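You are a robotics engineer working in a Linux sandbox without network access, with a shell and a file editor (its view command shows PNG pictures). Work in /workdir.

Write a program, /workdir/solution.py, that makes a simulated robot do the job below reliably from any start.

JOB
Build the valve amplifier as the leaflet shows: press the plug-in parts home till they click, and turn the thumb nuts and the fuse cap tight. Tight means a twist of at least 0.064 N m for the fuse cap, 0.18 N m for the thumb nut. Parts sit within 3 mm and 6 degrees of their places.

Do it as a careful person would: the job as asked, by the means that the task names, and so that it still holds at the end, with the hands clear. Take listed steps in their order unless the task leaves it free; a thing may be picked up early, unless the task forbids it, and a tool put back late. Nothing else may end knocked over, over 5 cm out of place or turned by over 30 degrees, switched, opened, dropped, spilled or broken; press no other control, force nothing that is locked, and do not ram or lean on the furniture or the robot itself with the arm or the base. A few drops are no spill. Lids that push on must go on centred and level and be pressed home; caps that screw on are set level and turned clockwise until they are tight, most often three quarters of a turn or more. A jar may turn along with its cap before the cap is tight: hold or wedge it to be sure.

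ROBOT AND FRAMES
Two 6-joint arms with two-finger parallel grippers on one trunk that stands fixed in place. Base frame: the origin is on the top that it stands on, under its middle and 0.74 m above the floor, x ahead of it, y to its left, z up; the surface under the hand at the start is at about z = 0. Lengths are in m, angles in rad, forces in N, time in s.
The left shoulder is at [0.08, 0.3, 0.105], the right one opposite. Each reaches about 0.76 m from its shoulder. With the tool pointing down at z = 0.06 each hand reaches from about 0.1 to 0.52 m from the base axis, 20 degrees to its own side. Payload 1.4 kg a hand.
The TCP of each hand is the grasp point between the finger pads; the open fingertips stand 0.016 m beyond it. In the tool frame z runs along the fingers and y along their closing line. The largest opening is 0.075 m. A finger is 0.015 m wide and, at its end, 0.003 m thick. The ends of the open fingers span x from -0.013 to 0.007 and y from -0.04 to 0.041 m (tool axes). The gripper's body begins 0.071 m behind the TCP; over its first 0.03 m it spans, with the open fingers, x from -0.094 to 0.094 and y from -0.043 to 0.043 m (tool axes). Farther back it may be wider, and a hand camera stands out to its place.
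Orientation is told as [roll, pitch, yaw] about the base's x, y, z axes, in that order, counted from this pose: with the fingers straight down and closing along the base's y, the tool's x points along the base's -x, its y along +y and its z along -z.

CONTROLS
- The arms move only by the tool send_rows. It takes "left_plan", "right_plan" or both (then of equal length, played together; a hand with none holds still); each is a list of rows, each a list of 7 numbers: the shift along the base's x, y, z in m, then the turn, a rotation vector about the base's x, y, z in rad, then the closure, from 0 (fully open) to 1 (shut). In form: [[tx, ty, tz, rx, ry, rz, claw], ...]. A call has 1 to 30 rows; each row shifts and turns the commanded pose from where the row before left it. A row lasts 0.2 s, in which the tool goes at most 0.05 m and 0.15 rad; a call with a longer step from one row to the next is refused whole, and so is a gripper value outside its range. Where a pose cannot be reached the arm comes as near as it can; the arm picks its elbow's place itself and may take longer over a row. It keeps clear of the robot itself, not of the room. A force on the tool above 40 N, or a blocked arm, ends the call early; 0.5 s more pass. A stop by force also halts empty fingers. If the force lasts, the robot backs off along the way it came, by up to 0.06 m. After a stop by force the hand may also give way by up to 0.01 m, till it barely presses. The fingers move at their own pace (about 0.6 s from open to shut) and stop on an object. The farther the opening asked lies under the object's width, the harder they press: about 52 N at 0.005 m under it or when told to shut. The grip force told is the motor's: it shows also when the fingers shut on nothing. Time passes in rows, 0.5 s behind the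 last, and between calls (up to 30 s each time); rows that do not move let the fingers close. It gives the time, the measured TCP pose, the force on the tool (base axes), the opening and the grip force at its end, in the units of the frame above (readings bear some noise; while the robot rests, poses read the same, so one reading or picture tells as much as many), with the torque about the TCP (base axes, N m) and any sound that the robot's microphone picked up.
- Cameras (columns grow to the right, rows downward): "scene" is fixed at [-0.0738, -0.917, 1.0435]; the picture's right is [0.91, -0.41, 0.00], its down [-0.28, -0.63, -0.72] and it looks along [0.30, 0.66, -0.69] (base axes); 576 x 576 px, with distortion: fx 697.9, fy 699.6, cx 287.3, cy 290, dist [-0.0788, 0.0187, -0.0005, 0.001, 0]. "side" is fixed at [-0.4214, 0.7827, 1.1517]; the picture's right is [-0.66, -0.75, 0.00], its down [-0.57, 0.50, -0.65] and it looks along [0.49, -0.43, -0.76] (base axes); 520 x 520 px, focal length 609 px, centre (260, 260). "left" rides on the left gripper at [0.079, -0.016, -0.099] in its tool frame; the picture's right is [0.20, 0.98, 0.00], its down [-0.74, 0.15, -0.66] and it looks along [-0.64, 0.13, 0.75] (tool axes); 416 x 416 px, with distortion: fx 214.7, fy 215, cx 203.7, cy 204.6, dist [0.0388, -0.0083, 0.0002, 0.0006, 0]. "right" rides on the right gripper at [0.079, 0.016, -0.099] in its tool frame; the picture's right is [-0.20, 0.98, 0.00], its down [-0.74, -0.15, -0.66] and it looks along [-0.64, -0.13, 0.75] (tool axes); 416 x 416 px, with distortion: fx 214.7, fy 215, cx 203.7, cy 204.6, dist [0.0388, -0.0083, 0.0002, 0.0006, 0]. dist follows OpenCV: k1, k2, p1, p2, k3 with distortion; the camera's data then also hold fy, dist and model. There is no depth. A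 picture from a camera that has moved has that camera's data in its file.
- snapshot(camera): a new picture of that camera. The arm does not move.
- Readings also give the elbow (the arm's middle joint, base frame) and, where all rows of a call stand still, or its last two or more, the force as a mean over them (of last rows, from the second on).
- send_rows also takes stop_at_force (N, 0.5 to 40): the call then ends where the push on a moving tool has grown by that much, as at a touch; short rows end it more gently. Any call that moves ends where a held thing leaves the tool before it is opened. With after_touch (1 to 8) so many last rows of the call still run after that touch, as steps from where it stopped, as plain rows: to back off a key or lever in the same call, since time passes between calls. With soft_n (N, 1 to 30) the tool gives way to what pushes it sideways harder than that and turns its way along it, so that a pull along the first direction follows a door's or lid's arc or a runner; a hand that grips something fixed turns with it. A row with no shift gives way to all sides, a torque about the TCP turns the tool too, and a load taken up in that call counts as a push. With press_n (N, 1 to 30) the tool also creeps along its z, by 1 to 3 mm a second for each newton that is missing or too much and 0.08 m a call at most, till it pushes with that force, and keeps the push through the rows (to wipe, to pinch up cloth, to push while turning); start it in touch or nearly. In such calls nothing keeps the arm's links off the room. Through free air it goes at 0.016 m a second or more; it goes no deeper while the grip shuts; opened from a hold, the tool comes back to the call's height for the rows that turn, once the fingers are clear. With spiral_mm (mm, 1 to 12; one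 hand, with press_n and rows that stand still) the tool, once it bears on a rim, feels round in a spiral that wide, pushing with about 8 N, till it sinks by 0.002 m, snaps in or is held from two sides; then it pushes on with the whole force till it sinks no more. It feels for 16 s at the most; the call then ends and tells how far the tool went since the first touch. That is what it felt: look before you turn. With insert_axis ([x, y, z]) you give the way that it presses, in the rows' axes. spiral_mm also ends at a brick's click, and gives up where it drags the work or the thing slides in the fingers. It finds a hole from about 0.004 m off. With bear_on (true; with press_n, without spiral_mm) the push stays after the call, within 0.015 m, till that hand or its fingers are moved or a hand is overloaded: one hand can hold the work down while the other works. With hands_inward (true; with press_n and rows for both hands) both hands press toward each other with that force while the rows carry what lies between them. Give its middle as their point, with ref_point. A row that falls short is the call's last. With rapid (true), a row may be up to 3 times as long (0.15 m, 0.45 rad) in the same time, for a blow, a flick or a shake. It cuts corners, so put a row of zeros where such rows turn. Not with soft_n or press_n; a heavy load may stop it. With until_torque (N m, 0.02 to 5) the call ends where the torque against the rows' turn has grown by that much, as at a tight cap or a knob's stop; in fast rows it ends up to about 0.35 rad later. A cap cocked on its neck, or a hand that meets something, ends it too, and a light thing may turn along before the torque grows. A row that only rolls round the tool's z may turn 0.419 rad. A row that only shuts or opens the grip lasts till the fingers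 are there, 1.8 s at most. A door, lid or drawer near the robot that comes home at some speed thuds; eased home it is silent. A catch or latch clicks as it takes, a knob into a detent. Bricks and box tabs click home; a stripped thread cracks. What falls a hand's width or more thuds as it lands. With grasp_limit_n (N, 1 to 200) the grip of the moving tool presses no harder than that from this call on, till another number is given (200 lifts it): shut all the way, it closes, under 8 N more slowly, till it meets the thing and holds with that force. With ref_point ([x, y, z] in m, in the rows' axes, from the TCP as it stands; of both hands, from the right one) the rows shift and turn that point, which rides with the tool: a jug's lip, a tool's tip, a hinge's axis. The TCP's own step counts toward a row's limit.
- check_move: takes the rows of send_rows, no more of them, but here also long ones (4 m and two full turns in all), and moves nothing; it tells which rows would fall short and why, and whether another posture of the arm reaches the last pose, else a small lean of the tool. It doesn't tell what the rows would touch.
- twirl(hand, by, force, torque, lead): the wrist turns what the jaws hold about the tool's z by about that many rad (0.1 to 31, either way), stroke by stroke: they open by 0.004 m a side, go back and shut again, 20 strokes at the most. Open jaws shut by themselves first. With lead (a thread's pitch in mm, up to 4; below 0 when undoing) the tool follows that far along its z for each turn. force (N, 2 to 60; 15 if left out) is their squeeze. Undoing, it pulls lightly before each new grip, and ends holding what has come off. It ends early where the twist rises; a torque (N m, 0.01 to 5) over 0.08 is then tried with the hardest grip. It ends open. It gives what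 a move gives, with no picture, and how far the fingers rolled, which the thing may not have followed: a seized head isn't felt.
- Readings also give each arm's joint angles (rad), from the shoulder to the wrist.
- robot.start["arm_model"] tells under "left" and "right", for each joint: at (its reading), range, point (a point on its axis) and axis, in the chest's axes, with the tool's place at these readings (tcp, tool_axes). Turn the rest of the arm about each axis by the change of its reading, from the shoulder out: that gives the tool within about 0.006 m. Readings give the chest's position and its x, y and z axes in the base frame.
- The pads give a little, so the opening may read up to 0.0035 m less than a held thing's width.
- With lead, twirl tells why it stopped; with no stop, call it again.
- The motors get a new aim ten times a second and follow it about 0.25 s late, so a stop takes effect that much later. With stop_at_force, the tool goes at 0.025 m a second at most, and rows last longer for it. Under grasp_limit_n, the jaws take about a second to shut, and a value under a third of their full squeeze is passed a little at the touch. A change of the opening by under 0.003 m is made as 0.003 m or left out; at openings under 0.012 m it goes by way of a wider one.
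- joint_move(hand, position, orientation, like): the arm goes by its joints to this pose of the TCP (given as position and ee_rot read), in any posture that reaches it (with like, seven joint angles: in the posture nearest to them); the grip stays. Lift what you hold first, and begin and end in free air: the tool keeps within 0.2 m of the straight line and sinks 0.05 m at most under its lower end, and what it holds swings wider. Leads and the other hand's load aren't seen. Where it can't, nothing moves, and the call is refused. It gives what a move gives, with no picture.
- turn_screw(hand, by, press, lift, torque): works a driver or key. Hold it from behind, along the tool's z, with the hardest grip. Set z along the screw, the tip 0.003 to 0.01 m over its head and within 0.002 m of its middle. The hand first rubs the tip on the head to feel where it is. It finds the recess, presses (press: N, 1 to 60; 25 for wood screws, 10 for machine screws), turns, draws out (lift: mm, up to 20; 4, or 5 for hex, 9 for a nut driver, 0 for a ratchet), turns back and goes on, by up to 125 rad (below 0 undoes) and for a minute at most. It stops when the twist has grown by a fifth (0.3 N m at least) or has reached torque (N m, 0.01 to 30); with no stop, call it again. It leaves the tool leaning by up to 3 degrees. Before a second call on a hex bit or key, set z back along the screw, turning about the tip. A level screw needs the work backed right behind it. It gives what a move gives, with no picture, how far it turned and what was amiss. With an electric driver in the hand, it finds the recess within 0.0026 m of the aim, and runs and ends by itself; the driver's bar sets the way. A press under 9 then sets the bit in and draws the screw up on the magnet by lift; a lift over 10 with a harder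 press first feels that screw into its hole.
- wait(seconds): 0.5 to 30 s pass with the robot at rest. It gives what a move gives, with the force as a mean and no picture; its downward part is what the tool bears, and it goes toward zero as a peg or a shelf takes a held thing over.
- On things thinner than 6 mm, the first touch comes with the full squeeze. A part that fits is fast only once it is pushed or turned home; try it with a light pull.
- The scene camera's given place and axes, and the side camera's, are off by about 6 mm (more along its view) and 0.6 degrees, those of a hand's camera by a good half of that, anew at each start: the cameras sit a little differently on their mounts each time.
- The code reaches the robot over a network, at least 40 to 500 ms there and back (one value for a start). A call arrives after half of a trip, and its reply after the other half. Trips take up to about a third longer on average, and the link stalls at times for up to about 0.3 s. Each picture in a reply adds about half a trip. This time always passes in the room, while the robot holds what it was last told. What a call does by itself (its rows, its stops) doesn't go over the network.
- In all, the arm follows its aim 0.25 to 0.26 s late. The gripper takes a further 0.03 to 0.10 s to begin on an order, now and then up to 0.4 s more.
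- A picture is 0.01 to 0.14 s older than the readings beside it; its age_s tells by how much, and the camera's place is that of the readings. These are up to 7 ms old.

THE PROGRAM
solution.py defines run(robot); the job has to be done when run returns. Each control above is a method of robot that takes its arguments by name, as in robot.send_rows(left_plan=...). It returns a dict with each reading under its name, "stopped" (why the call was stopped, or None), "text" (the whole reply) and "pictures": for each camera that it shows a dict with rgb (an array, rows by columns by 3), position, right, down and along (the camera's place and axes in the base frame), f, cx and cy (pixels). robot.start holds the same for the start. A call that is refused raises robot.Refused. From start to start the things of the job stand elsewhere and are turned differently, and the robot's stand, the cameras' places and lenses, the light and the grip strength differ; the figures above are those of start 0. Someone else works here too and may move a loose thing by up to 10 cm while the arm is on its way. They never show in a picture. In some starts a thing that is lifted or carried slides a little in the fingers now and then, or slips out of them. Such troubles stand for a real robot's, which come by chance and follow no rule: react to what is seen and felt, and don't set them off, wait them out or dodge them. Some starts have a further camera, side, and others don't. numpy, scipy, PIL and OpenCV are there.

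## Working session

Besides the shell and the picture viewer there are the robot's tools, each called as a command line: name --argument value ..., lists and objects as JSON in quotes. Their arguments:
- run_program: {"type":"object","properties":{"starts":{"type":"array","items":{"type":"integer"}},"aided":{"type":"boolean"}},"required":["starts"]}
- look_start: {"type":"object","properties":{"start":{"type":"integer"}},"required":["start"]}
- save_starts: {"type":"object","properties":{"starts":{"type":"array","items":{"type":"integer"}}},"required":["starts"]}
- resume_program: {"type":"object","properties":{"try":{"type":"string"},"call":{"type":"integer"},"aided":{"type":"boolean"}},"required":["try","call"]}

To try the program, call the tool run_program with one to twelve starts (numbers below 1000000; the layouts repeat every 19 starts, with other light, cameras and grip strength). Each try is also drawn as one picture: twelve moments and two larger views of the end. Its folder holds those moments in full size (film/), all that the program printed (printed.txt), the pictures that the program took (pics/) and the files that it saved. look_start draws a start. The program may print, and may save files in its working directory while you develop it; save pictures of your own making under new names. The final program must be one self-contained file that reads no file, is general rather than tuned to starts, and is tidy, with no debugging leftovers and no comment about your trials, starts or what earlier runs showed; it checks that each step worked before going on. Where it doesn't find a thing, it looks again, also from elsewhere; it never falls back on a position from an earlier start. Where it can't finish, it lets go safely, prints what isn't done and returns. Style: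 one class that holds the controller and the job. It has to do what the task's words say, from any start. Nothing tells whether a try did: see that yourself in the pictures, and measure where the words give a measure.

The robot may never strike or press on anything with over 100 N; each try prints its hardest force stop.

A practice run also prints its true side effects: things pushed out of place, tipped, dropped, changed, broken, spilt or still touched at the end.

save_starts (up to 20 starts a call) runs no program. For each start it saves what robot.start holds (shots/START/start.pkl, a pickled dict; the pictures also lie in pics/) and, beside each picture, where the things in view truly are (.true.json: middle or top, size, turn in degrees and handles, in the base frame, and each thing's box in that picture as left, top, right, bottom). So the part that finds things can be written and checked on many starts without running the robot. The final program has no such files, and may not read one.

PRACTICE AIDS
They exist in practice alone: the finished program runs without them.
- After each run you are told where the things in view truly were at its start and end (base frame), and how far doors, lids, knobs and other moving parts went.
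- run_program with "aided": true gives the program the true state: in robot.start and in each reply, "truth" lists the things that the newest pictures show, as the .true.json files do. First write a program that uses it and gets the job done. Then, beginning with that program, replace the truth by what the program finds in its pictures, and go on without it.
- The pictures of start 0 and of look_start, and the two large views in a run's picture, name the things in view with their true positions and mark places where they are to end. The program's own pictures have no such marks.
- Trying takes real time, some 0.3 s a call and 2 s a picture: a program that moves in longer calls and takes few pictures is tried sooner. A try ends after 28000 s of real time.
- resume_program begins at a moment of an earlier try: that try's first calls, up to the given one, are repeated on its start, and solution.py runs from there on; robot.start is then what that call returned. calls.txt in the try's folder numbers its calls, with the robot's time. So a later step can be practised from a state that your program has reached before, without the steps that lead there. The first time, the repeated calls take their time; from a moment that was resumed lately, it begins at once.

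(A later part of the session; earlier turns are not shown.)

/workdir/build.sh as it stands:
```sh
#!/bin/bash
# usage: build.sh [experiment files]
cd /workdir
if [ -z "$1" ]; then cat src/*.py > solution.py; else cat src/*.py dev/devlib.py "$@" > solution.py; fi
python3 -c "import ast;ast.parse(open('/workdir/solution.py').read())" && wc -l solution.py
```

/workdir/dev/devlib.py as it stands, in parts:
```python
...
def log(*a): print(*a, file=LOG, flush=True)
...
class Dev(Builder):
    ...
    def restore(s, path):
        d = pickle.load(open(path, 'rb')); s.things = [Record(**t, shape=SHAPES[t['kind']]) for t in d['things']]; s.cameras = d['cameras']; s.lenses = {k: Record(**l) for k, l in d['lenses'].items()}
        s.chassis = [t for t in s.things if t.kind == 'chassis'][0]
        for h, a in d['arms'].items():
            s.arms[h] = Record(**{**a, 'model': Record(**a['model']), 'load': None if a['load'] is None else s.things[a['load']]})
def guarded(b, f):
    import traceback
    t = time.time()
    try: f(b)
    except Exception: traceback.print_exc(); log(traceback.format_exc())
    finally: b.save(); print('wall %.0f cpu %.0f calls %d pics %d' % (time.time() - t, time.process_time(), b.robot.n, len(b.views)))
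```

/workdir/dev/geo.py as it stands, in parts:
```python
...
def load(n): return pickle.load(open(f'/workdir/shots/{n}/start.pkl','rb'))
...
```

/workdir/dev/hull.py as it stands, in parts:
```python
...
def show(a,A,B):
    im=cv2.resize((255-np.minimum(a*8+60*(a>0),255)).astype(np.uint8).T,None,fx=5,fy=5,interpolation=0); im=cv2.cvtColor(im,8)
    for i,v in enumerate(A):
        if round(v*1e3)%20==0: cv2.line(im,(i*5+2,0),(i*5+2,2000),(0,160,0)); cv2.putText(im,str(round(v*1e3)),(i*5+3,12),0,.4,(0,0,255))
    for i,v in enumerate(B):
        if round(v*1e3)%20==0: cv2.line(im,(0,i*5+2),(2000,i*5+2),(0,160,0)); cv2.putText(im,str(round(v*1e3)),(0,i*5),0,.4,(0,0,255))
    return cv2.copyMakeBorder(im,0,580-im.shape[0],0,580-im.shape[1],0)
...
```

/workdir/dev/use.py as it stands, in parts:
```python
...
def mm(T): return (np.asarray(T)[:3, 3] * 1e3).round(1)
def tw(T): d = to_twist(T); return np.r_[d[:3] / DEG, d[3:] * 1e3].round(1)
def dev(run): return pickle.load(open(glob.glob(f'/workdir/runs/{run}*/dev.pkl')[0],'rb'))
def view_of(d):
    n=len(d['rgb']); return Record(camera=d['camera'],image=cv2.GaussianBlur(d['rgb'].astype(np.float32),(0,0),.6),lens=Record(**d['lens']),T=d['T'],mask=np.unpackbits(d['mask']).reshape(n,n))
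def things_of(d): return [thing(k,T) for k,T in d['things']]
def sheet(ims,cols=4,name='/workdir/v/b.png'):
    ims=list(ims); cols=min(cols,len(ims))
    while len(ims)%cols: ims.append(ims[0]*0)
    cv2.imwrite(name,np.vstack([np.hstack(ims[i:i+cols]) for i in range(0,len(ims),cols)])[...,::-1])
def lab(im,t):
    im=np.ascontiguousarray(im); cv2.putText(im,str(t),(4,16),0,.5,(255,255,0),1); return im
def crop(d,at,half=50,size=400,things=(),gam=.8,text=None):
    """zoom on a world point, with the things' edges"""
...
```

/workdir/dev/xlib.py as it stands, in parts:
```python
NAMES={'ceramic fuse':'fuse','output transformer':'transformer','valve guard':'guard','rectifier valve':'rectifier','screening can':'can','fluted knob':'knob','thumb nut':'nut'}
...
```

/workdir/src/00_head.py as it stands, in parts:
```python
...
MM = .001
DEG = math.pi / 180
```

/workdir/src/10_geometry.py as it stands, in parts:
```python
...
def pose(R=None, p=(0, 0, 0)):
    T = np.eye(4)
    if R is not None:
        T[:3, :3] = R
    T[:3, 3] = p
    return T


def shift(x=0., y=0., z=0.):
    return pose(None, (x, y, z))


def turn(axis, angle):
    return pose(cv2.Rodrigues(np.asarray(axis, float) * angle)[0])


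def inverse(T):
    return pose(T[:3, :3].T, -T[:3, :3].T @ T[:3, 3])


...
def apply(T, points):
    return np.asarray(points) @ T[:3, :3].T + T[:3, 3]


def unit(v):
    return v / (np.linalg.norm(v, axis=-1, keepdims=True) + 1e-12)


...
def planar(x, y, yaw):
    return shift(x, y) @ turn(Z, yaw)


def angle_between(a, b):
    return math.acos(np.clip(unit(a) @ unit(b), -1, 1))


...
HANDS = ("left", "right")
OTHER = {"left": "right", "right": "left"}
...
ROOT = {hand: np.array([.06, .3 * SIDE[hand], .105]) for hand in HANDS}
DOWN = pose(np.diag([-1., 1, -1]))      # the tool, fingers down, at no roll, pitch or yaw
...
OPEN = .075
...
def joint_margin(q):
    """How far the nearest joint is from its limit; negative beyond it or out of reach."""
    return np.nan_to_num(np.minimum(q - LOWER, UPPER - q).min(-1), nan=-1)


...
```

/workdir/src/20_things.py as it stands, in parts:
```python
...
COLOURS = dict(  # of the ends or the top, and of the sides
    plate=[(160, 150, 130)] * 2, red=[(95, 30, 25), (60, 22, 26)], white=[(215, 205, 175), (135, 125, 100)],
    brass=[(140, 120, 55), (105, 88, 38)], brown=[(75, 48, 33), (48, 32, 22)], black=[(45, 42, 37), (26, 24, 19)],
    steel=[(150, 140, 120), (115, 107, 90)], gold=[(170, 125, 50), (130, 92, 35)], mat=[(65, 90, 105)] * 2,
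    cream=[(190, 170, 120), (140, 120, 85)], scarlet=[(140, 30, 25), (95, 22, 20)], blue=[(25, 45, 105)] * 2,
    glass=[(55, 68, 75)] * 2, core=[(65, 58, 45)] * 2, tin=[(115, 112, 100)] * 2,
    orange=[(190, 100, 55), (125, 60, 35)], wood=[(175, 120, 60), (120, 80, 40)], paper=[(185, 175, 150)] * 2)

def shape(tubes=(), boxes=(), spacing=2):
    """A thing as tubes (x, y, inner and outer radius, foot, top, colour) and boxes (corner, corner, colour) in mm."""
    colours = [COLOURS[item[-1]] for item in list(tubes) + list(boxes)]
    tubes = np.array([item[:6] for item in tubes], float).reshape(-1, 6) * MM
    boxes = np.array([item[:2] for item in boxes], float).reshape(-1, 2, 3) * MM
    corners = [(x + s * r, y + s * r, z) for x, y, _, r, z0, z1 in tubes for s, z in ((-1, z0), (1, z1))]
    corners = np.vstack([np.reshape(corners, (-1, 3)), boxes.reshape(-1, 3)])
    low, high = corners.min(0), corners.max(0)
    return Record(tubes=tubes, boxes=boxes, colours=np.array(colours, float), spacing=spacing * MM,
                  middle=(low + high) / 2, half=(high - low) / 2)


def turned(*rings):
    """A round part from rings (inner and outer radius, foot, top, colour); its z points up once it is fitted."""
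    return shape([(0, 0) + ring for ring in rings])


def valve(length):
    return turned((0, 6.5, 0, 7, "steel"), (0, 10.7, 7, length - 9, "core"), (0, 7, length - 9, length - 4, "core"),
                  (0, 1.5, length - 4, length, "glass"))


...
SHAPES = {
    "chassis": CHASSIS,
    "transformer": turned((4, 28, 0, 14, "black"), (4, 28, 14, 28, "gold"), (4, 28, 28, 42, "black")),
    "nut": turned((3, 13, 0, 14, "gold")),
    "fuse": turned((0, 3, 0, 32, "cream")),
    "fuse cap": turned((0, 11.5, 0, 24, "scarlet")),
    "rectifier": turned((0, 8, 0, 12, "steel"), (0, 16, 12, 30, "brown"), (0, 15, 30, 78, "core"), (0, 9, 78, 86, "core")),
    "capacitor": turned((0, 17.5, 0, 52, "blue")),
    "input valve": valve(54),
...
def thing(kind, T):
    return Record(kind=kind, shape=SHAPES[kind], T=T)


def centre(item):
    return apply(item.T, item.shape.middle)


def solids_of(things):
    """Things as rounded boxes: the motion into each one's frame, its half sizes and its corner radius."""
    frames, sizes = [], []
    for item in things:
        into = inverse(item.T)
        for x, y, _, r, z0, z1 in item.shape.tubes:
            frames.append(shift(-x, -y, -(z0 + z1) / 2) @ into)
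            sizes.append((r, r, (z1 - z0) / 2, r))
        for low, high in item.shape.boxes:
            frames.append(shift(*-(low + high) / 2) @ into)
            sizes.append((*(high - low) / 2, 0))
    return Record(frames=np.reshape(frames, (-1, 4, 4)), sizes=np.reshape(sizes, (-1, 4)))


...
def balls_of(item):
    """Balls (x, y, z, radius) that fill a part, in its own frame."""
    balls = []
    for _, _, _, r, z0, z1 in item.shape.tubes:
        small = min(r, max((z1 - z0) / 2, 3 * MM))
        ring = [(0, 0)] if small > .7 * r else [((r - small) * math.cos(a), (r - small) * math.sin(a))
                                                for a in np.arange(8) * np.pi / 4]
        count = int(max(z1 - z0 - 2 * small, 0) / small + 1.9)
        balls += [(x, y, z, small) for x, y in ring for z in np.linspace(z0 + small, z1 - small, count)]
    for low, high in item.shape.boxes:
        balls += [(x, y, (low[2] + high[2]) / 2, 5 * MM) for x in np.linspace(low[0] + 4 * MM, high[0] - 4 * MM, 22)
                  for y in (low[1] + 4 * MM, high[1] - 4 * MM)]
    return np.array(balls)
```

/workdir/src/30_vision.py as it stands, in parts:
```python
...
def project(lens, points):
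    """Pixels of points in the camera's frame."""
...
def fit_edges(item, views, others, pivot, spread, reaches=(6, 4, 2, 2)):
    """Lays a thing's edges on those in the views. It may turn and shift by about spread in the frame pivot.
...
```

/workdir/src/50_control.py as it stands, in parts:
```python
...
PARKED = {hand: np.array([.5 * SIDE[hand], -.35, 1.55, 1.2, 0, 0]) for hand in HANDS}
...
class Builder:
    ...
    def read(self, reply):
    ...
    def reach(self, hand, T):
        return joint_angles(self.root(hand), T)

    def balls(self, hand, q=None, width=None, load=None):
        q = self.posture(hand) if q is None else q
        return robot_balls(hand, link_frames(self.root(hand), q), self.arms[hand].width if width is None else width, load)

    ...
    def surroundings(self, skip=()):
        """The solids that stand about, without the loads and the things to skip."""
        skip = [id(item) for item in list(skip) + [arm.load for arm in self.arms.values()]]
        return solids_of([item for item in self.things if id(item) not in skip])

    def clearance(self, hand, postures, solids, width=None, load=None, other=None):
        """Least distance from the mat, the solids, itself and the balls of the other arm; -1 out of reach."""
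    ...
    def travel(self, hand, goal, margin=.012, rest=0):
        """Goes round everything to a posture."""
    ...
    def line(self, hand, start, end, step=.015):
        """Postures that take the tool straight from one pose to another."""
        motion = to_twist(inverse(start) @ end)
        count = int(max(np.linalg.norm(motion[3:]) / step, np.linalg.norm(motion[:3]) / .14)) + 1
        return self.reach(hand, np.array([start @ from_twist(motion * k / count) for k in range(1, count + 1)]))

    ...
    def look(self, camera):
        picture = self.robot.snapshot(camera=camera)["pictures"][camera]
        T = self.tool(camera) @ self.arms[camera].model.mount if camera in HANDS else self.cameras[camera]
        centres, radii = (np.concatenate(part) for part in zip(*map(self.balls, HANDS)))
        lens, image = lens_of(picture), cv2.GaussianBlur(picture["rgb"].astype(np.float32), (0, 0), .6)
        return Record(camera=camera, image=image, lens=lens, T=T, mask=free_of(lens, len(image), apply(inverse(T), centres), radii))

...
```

View /workdir/v/b.png

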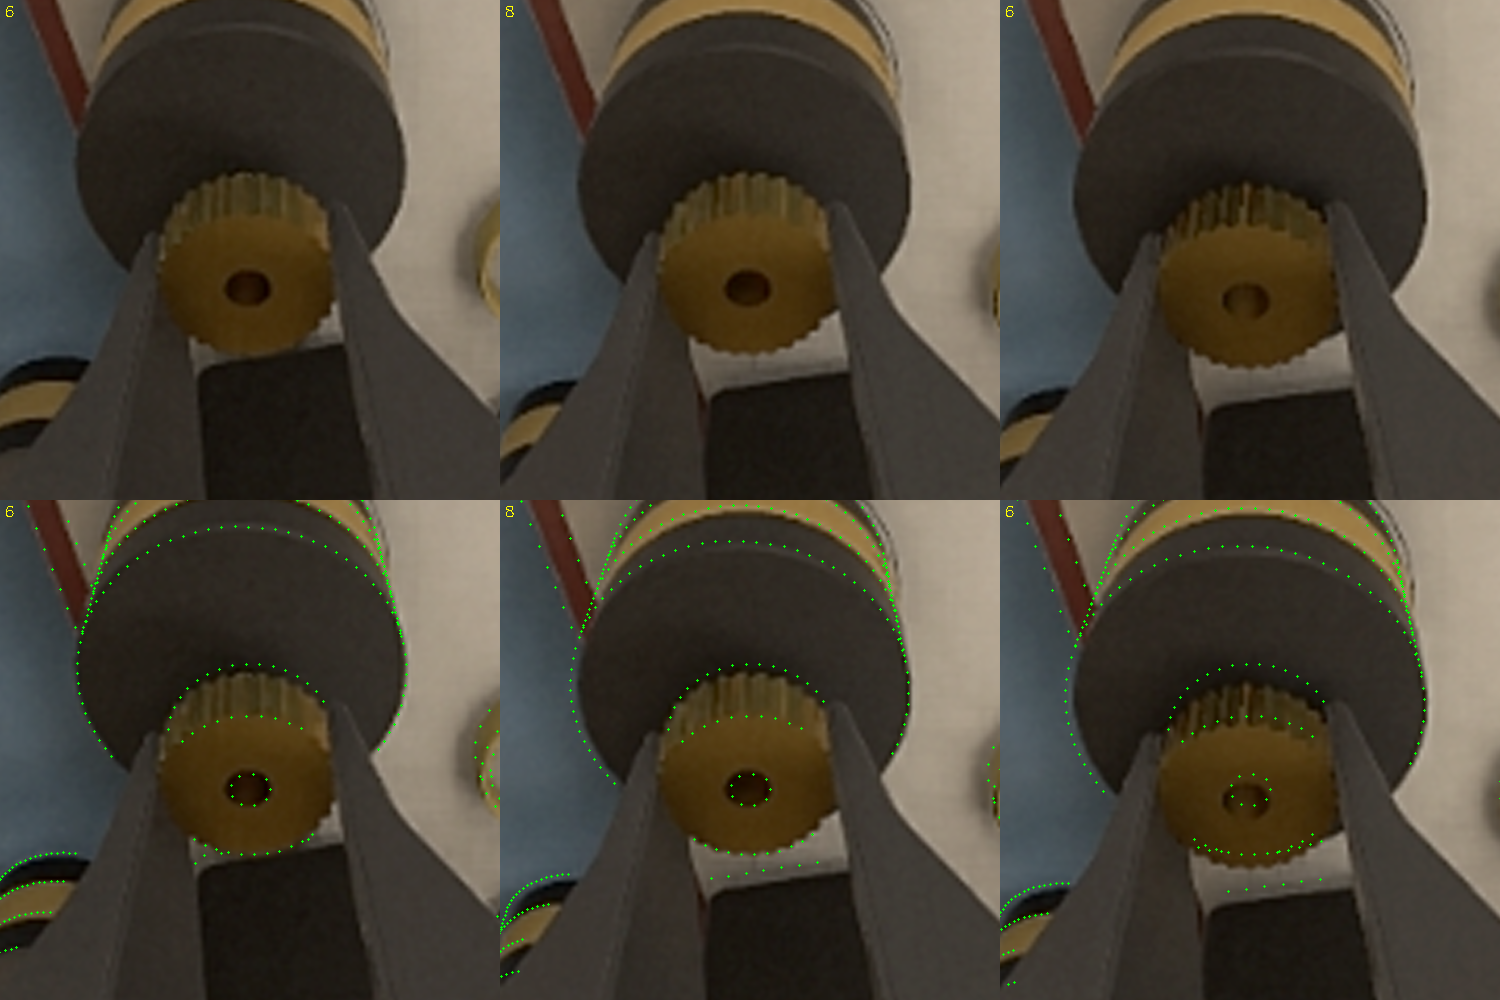

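```bash
cd /workdir; cat > dev/x7.py <<'EOF'
def all_truth(b,start):
    L=[]
    for f in ('scene','side','left','right'):
        try: tr=json.load(open(f'/workdir/shots/{start}/pics/000_{f}.true.json'))['things']
        except Exception: continue
        for t in tr:
            if not any(t['name']==u['name'] and np.linalg.norm(np.subtract(t['centre'],u['centre']))<.003 for u in L): L.append(t)
    c=[t for t in L if 'chassis' in t['name']][0]; F=b.chassis.T@inverse(planar(*c['centre'][:2],c['yaw']*DEG)); b.F=F; out=[]
    for t in L:
        k=NAMES.get(t['name'],t['name'])
        if k not in SHAPES or k=='chassis': continue
        s=SHAPES[k]; T=pose(None,t['centre'])@turn(Z,t['yaw']*DEG)
        if t['tilt']>45: T=T@turn(Y,np.pi/2)
        out.append(thing(k,F@T@shift(*-s.middle)))
    return out
def job(b):
    S=16
    b.restore(f'/workdir/runs/006_start{S}/state_cal.pkl'); P=all_truth(b,S); b.things+=P; log([t.kind for t in P])
    b.things.append(thing('leaflet',shift(.58,-.07,0)@turn(Y,.4)))
    for h in HANDS:
        for it in sorted(P,key=lambda t:math.atan2(*(centre(t)-ROOT[h])[1::-1])):
            c=centre(it)
            if (c[1]>-.07)!=(h=='left'): continue
            b.tag=it.kind; top=c[2]*2 if it.kind!='fuse' else .04
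            for a in (0,2.1,4.2):
                C=[pose(None,[c[0],c[1],top+.03])@turn(Z,a+d)@turn(Y,t*DEG)@shift(.025,0,0)@DOWN for t in (0,15,-15,30,-30) for d in (0,.3,-.3,.6,-.6)]
                q=b.reach(h,np.array(C)); g=b.clearance(h,q,b.surroundings(),OPEN,None,b.balls(OTHER[h])); ok=np.nonzero((g>.012)&(joint_margin(q)>.08))[0]
                if not len(ok): continue
                try: b.travel(h,q[ok[0]],rest=2); b.look(h)
                except Trouble as e: log(e)
        b.travel(h,PARKED[h])
def run(robot): guarded(Dev(robot), job)
EOF
./build.sh dev/xlib.py dev/x7.py
```

```text
1057 solution.py
```

resume_program --try "006_start16" --call 45 --aided true

```text
start 16: the program ran to its end; ended at 292 s after 81 calls; force stops 0; side effects: none; picture: runs/015_start16/film.png
truly, at the start (base frame, m): amplifier chassis middle [0.32, -0.07, 0.055], turned -90.0 degrees; output transformer middle [0.49, -0.052, 0.021], turned 141.0 degrees; output transformer middle [0.357, -0.348, 0.021], turned -149.0 degrees; valve guard middle [0.299, -0.487, 0.017], turned -2.0 degrees; rectifier valve middle [0.563, 0.187, 0.015], turned 36.0 degrees; fuse cap middle [0.473, -0.336, 0.012], turned -5.0 degrees; input valve middle [0.286, 0.122, 0.011], turned -26.0 degrees; output valve middle [0.506, 0.06, 0.011], turned -174.0 degrees; screening can middle [0.085, 0.066, 0.013], turned 81.0 degrees; capacitor middle [0.547, 0.323, 0.018], turned 151.0 degrees; fluted knob middle [0.46, -0.554, 0.01], turned 18.0 degrees; thumb nut middle [0.436, -0.41, 0.007], turned -96.0 degrees; thumb nut middle [0.529, -0.34, 0.007], turned 152.0 degrees; input valve middle [0.443, 0.329, 0.011], turned 43.0 degrees; output valve middle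 [0.163, 0.283, 0.011], turned 133.0 degrees; screening can middle [0.255, 0.249, 0.013], turned -44.0 degrees
truly, at the end (base frame, m): amplifier chassis middle [0.32, -0.07, 0.055], turned -90.0 degrees; output transformer middle [0.49, -0.052, 0.021], turned 141.0 degrees; output transformer middle [0.357, -0.348, 0.021], turned -149.0 degrees; valve guard middle [0.299, -0.487, 0.017], turned -2.0 degrees; rectifier valve middle [0.563, 0.187, 0.015], turned 36.0 degrees; fuse cap middle [0.473, -0.336, 0.012], turned -5.0 degrees; input valve middle [0.286, 0.122, 0.011], turned -26.0 degrees; output valve middle [0.506, 0.06, 0.011], turned -174.0 degrees; screening can middle [0.085, 0.066, 0.013], turned 81.0 degrees; capacitor middle [0.547, 0.323, 0.018], turned 151.0 degrees; fluted knob middle [0.46, -0.554, 0.01], turned 18.0 degrees; thumb nut middle [0.436, -0.41, 0.007], turned -96.0 degrees; thumb nut middle [0.529, -0.34, 0.007], turned 152.0 degrees; input valve middle [0.443, 0.329, 0.011], turned 43.0 degrees; output valve middle [0.163, 0.283, 0.011], turned 133.0 degrees; screening can middle [0.255, 0.249, 0.013], turned -44.0 degrees
wall 127 cpu 2 calls 81 pics 36
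```

```bash
cd /workdir; cat runs/015*/log.txt | cut -c1-400; cat > /tmp/a.py <<'EOF'
exec(open('/workdir/dev/use.py').read())
D=dev('015')['views']
ims=[]
for d in D:
    v=view_of(d); T=d['arms'][d['camera']]['tool']
    it=min([t for t in things_of(d) if t.kind==d['tag']],key=lambda t:np.linalg.norm(centre(t)-T[:3,3]))
    ims.append(crop(d,centre(it),65 if it.kind not in('nut','knob','fuse cap','fuse') else 35,260))
sheet(ims,6)
EOF
python3 /tmp/a.py
```

```text
['transformer', 'transformer', 'guard', 'rectifier', 'fuse cap', 'input valve', 'output valve', 'can', 'capacitor', 'knob', 'nut', 'nut', 'input valve', 'output valve', 'can']
```

View /workdir/v/b.png

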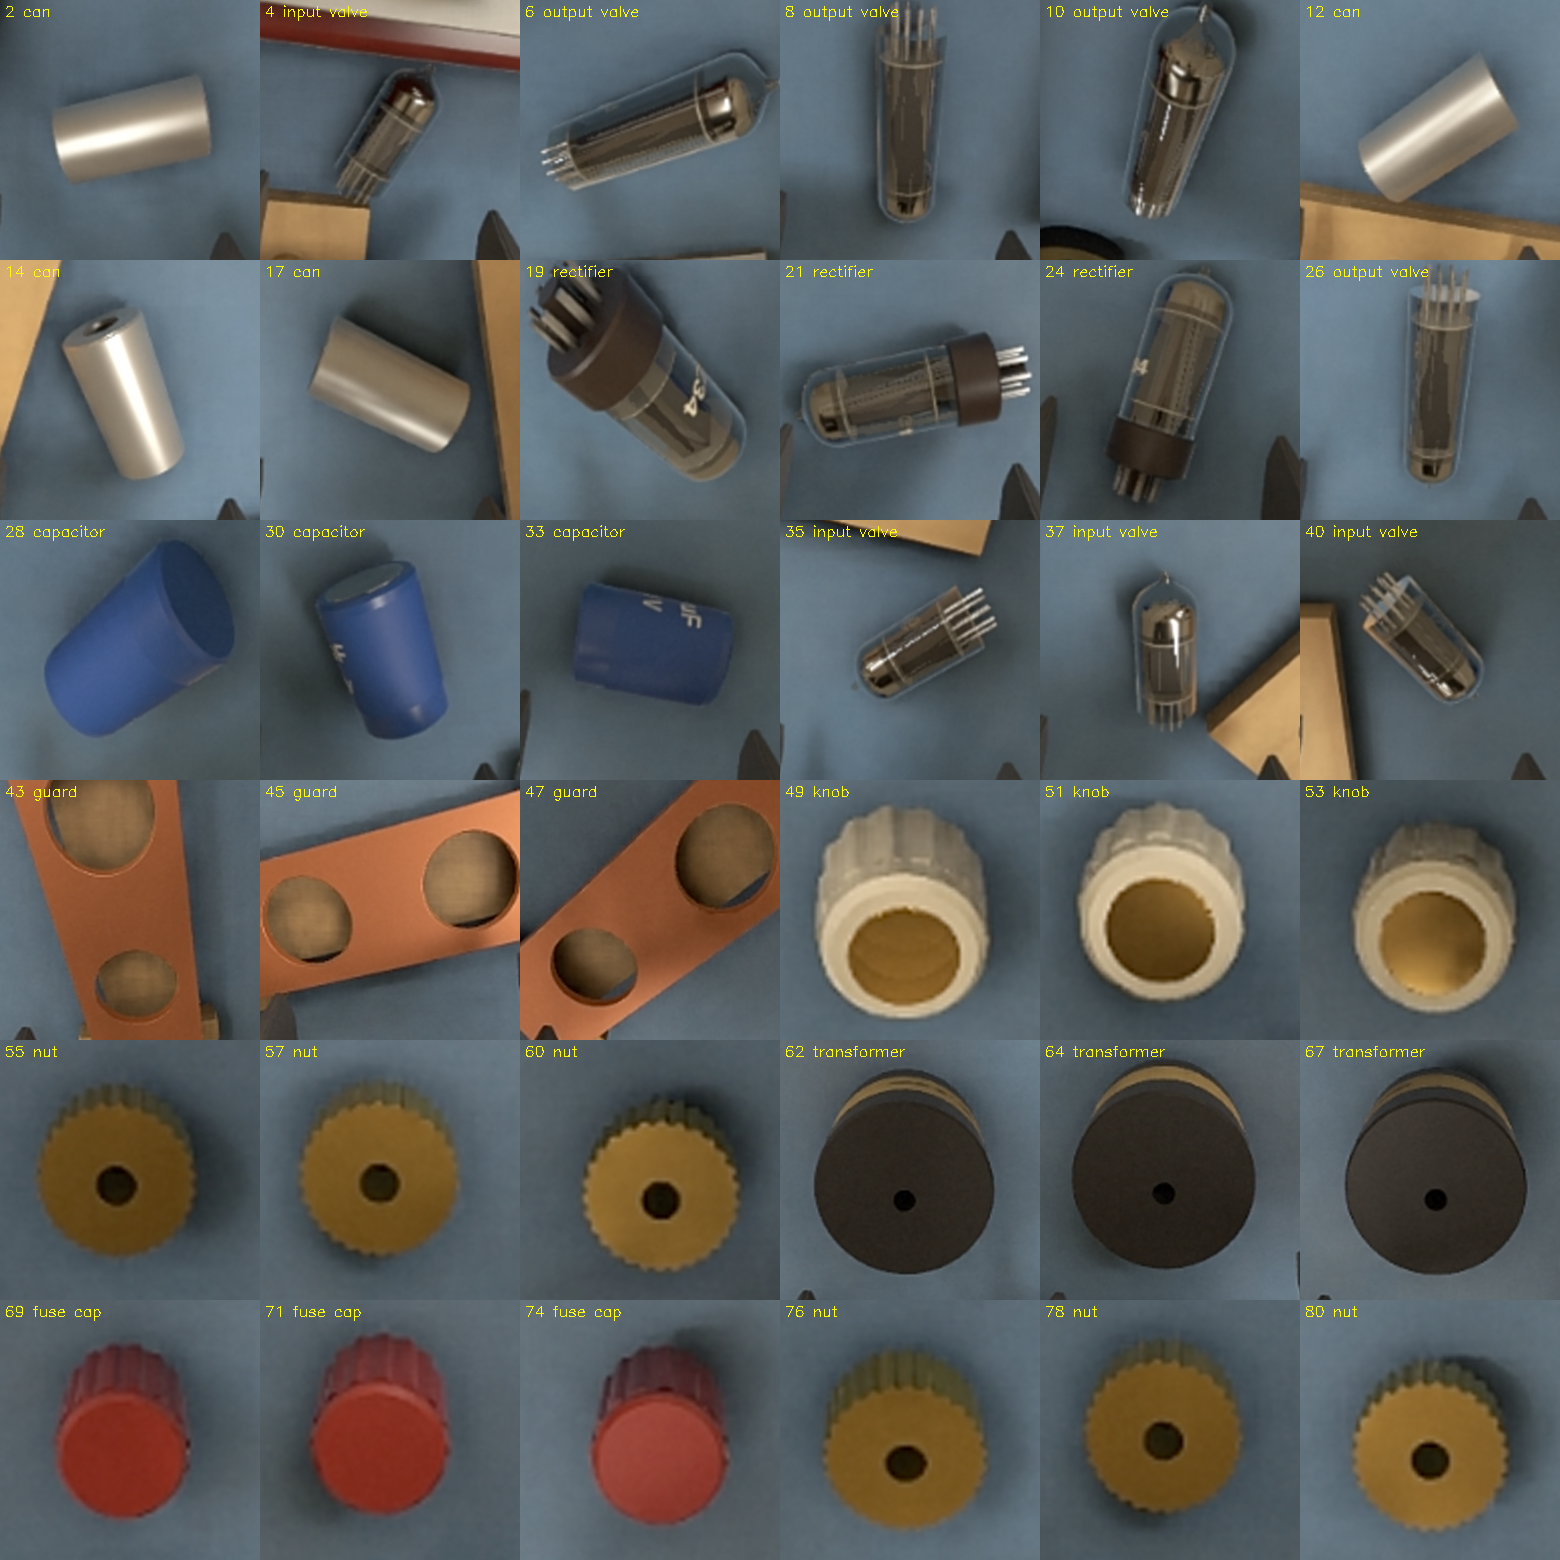

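```bash
cd /workdir; cat > /tmp/a.py <<'EOF'
exec(open('/workdir/dev/use.py').read())
D=dev('015')['views']
ims=[]
for d in D:
    if d['n'] not in (2,17,6,8,26,21,24,30,33,35,37,4): continue
    v=view_of(d); T=d['arms'][d['camera']]['tool']
    it=min([t for t in things_of(d) if t.kind==d['tag']],key=lambda t:np.linalg.norm(centre(t)-T[:3,3]))
    c=centre(it); ax=it.T[:3,2]; s=unit(np.cross(ax,v.T[:3,3]-c)); k=5
    u,w=np.meshgrid(np.arange(-50*k,50*k)/k*MM,np.arange(-23*k,23*k)/k*MM)
    px=project(v.lens,apply(inverse(v.T),c+u[...,None]*ax+w[...,None]*s)).astype(np.float32)
    im=cv2.remap((255*(d['rgb']/255.)**.8).astype(np.uint8),px[...,0],px[...,1],cv2.INTER_CUBIC)
    for x in range(0,100,5): cv2.line(im,(x*k,46*k-(8 if x%10 else 16)),(x*k,46*k),(0,255,0)); cv2.line(im,(x*k,0),(x*k,(4 if x%10 else 8)),(0,255,0))
    for y in range(3,46,5): cv2.line(im,(0,y*k),(8 if (y-3)%10 else 16,y*k),(0,255,0))
    ims.append(lab(im,f"   {d['n']} {it.kind} {angle_between(ax,v.T[:3,3]-c)/DEG:.0f}"))
sheet(ims,3)
EOF
python3 /tmp/a.py; python3 - <<'EOF'
import json,glob,collections
import numpy as np
S=collections.defaultdict(list)
for f in glob.glob('/workdir/shots/*/pics/*.true.json'):
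    for t in json.load(open(f))['things']:
        S[t['name']].append(t)
for k,L in S.items(): print(k,len(L),collections.Counter((tuple(t['size']),t['centre'][2],t['tilt']) for t in L).most_common(3))
print(S['rectifier valve'][0])
EOF
```

```text
amplifier chassis 76 [(((0.33, 0.23, 0.11), 0.055, 0), 76)]
ceramic fuse 44 [(((0.006, 0.006, 0.032), 0.024, 0), 44)]
output transformer 148 [(((0.056, 0.056, 0.042), 0.021, 0), 148)]
valve guard 76 [(((0.316, 0.046, 0.005), 0.017, 0), 76)]
rectifier valve 76 [(((0.032, 0.032, 0.086), 0.015, 92), 76)]
fuse cap 76 [(((0.023, 0.023, 0.024), 0.012, 0), 76)]
input valve 152 [(((0.022, 0.021, 0.054), 0.011, 90), 152)]
output valve 152 [(((0.022, 0.021, 0.077), 0.011, 90), 152)]
screening can 116 [(((0.027, 0.027, 0.05), 0.013, 90), 116)]
capacitor 76 [(((0.035, 0.035, 0.052), 0.018, 90), 76)]
fluted knob 76 [(((0.028, 0.028, 0.019), 0.01, 0), 76)]
thumb nut 148 [(((0.026, 0.026, 0.014), 0.007, 0), 148)]
{'name': 'rectifier valve', 'centre': [0.523, 0.443, 0.015], 'size': [0.032, 0.032, 0.086], 'yaw': -117.0, 'tilt': 92, 'foot_top_z': [-0.002, 0.033], 'box': [340, 178, 359, 198]}
```

View /workdir/v/b.png

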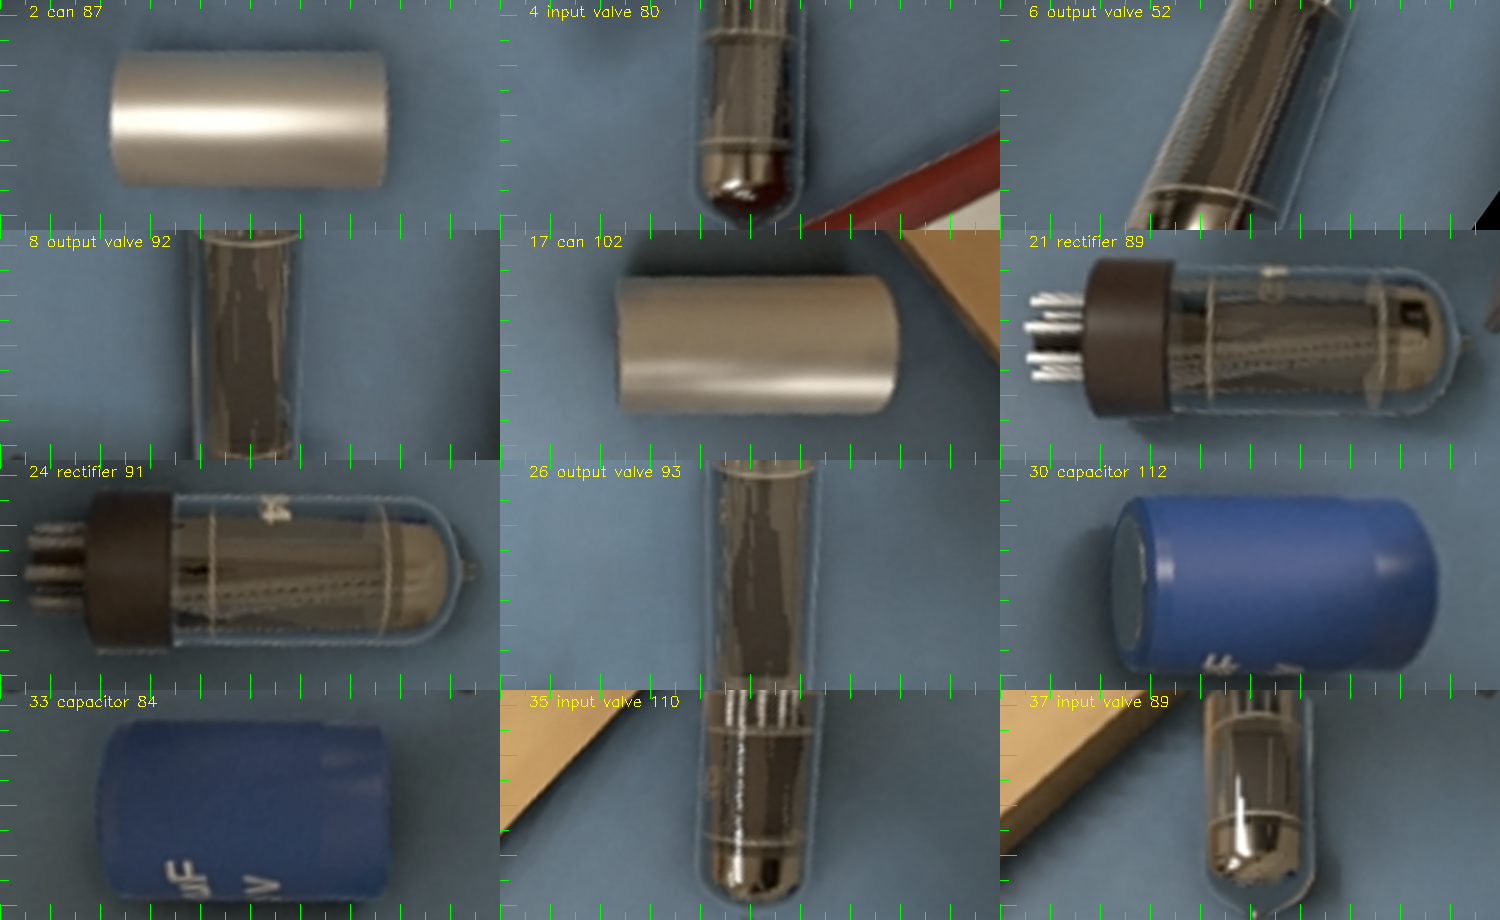

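```bash
cd /workdir; sed -i 's/if d\[.n.\] not in .*: continue/if d["n"] not in (4,8,26,35,37,40): continue/; s/ax=it.T\[:3,2\];/ax=it.T[:3,1];/' /tmp/a.py; python3 /tmp/a.py
```

```text
(no output)
```

View /workdir/v/b.png

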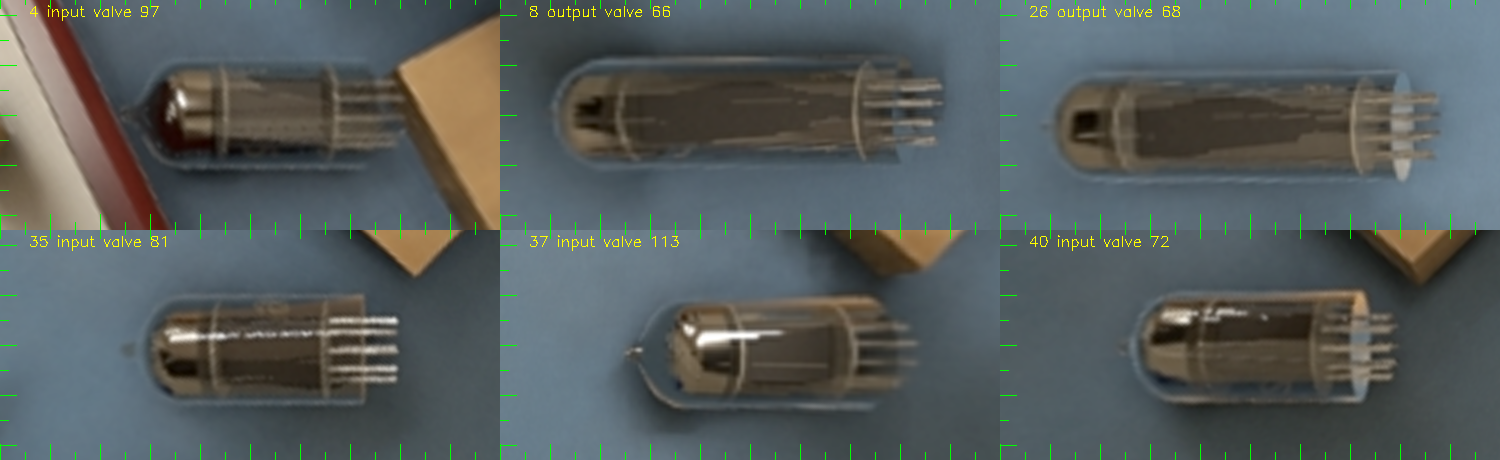

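```bash
cd /workdir; python3 - <<'EOF'
import re
s=open('src/20_things.py').read()
s=s.replace('''def shape(tubes=(), boxes=(), spacing=2):
    """A thing as tubes (x, y, inner and outer radius, foot, top, colour) and boxes (corner, corner, colour) in mm."""
    colours = [COLOURS[item[-1]] for item in list(tubes) + list(boxes)]
    tubes = np.array([item[:6] for item in tubes], float).reshape(-1, 6) * MM
''','''def shape(tubes=(), boxes=(), spacing=2):
    """A thing as tubes (x, y, inner and outer radius, foot, top, colour) and boxes (corner, corner, colour) in mm.

    Tubes of glass are solid but do not show.
    """
    shows = np.array([item[-1] != "glass" for item in tubes], bool)
    colours = [COLOURS[item[-1]] for item in list(tubes) + list(boxes) if item[-1] != "glass"]
    tubes = np.array([item[:6] for item in tubes], float).reshape(-1, 6) * MM
''')
s=s.replace('return Record(tubes=tubes, boxes=boxes,','return Record(solid=tubes, tubes=tubes[shows], boxes=boxes,')
s=s.replace('''    return turned((0, 6.5, 0, 7, "steel"), (0, 10.7, 7, length - 9, "core"), (0, 7, length - 9, length - 4, "core"),
                  (0, 1.5, length - 4, length, "glass"))''','''    return turned((0, 6.5, 0, 7, "glass"), (0, 10.7, 7, length - 7, "glass"), (0, 7, length - 7, length, "glass"),
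                  (0, 8.2, 13.5, length - 10, "core"), (0, 5.5, length - 10, length - 7, "core"))''')
s=s.replace('''    glass=[(55, 68, 75)] * 2, core''','''    core''')
s=s.replace('''turned((0, 8, 0, 12, "steel"), (0, 16, 12, 30, "brown"), (0, 15, 30, 78, "core"), (0, 9, 78, 86, "core")),''',
'''turned((0, 9, 0, 11, "glass"), (0, 16, 11, 27, "brown"), (0, 14.8, 27, 80, "glass"), (0, 9, 80, 88, "glass"),
                        (0, 10.5, 27, 79, "core"), (0, 7, 79, 82, "core")),''')
s=s.replace('turned((0, 17.5, 0, 52, "blue"))','turned((0, 17, 0, 11, "blue"), (0, 17.6, 11, 52, "blue"))')
s=s.replace('for x, y, _, r, z0, z1 in item.shape.tubes:\n            frames','for x, y, _, r, z0, z1 in item.shape.solid:\n            frames')
s=s.replace('for _, _, _, r, z0, z1 in item.shape.tubes:','for _, _, _, r, z0, z1 in item.shape.solid:')
open('src/20_things.py','w').write(s)
EOF
cat > /tmp/a.py <<'EOF'
exec(open('/workdir/dev/use.py').read())
from scipy.optimize import minimize
D=dev('015')['views']
def score(kind,rings,views,T0):
    it=Record(kind=kind,shape=turned(*rings),T=T0); tot=0;out=[]
    return it
# measure radius / height of upright parts from edge residuals
for kind,rings in (('nut',[(3,13,0,14,'gold')]),('knob',[(0,14,0,19,'cream')]),('fuse cap',[(0,11.5,0,24,'scarlet')]),('transformer',[(4, 28, 0, 14, "black"), (4, 28, 14, 28, "gold"), (4, 28, 28, 42, "black")])):
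    ims=[]
    for d in D:
        if d['tag']!=kind: continue
        v=view_of(d); T=d['arms'][d['camera']]['tool']
        it=min([t for t in things_of(d) if t.kind==kind],key=lambda t:np.linalg.norm(centre(t)-T[:3,3])); it.shape=turned(*rings)
        f=fit_edges(it,[v],[],it.T,[0,0,0,.005,.005,.0001],(10,6,3,2)); print(kind,tw(f.motion)[3:],'%.2f'%f.share,f.count); it.T=f.T
        ims.append(crop(d,centre(it),32 if kind!='transformer' else 62,380,[it]))
    globals().setdefault('A',[]).extend(ims[:3])
sheet(A,4)
EOF
python3 /tmp/a.py
```

```text
nut [ 2.2 -0.2 -0. ] 0.57 82
nut [ 0.9  1.5 -0. ] 0.74 81
nut [3.1 0.2 0. ] 0.80 80
nut [-1.9 -0.  -0. ] 0.75 81
nut [-1.2  0.8 -0. ] 0.77 81
nut [-1.   2.2 -0. ] 0.80 80
knob [ 1. -2. -0.] 0.65 80
knob [ 0.8 -1.1 -0. ] 0.70 79
knob [-1.2 -1.7 -0. ] 0.64 80
fuse cap [ 0.3 -1.4 -0. ] 0.66 76
fuse cap [ 1.9 -0.7 -0. ] 0.74 76
fuse cap [ 0.9 -1.8 -0. ] 0.80 76
transformer [0.2 1.7 0.1] 0.75 297
transformer [-0.6  2.1  0.1] 0.74 297
transformer [0.1 2.3 0.1] 0.70 297
```

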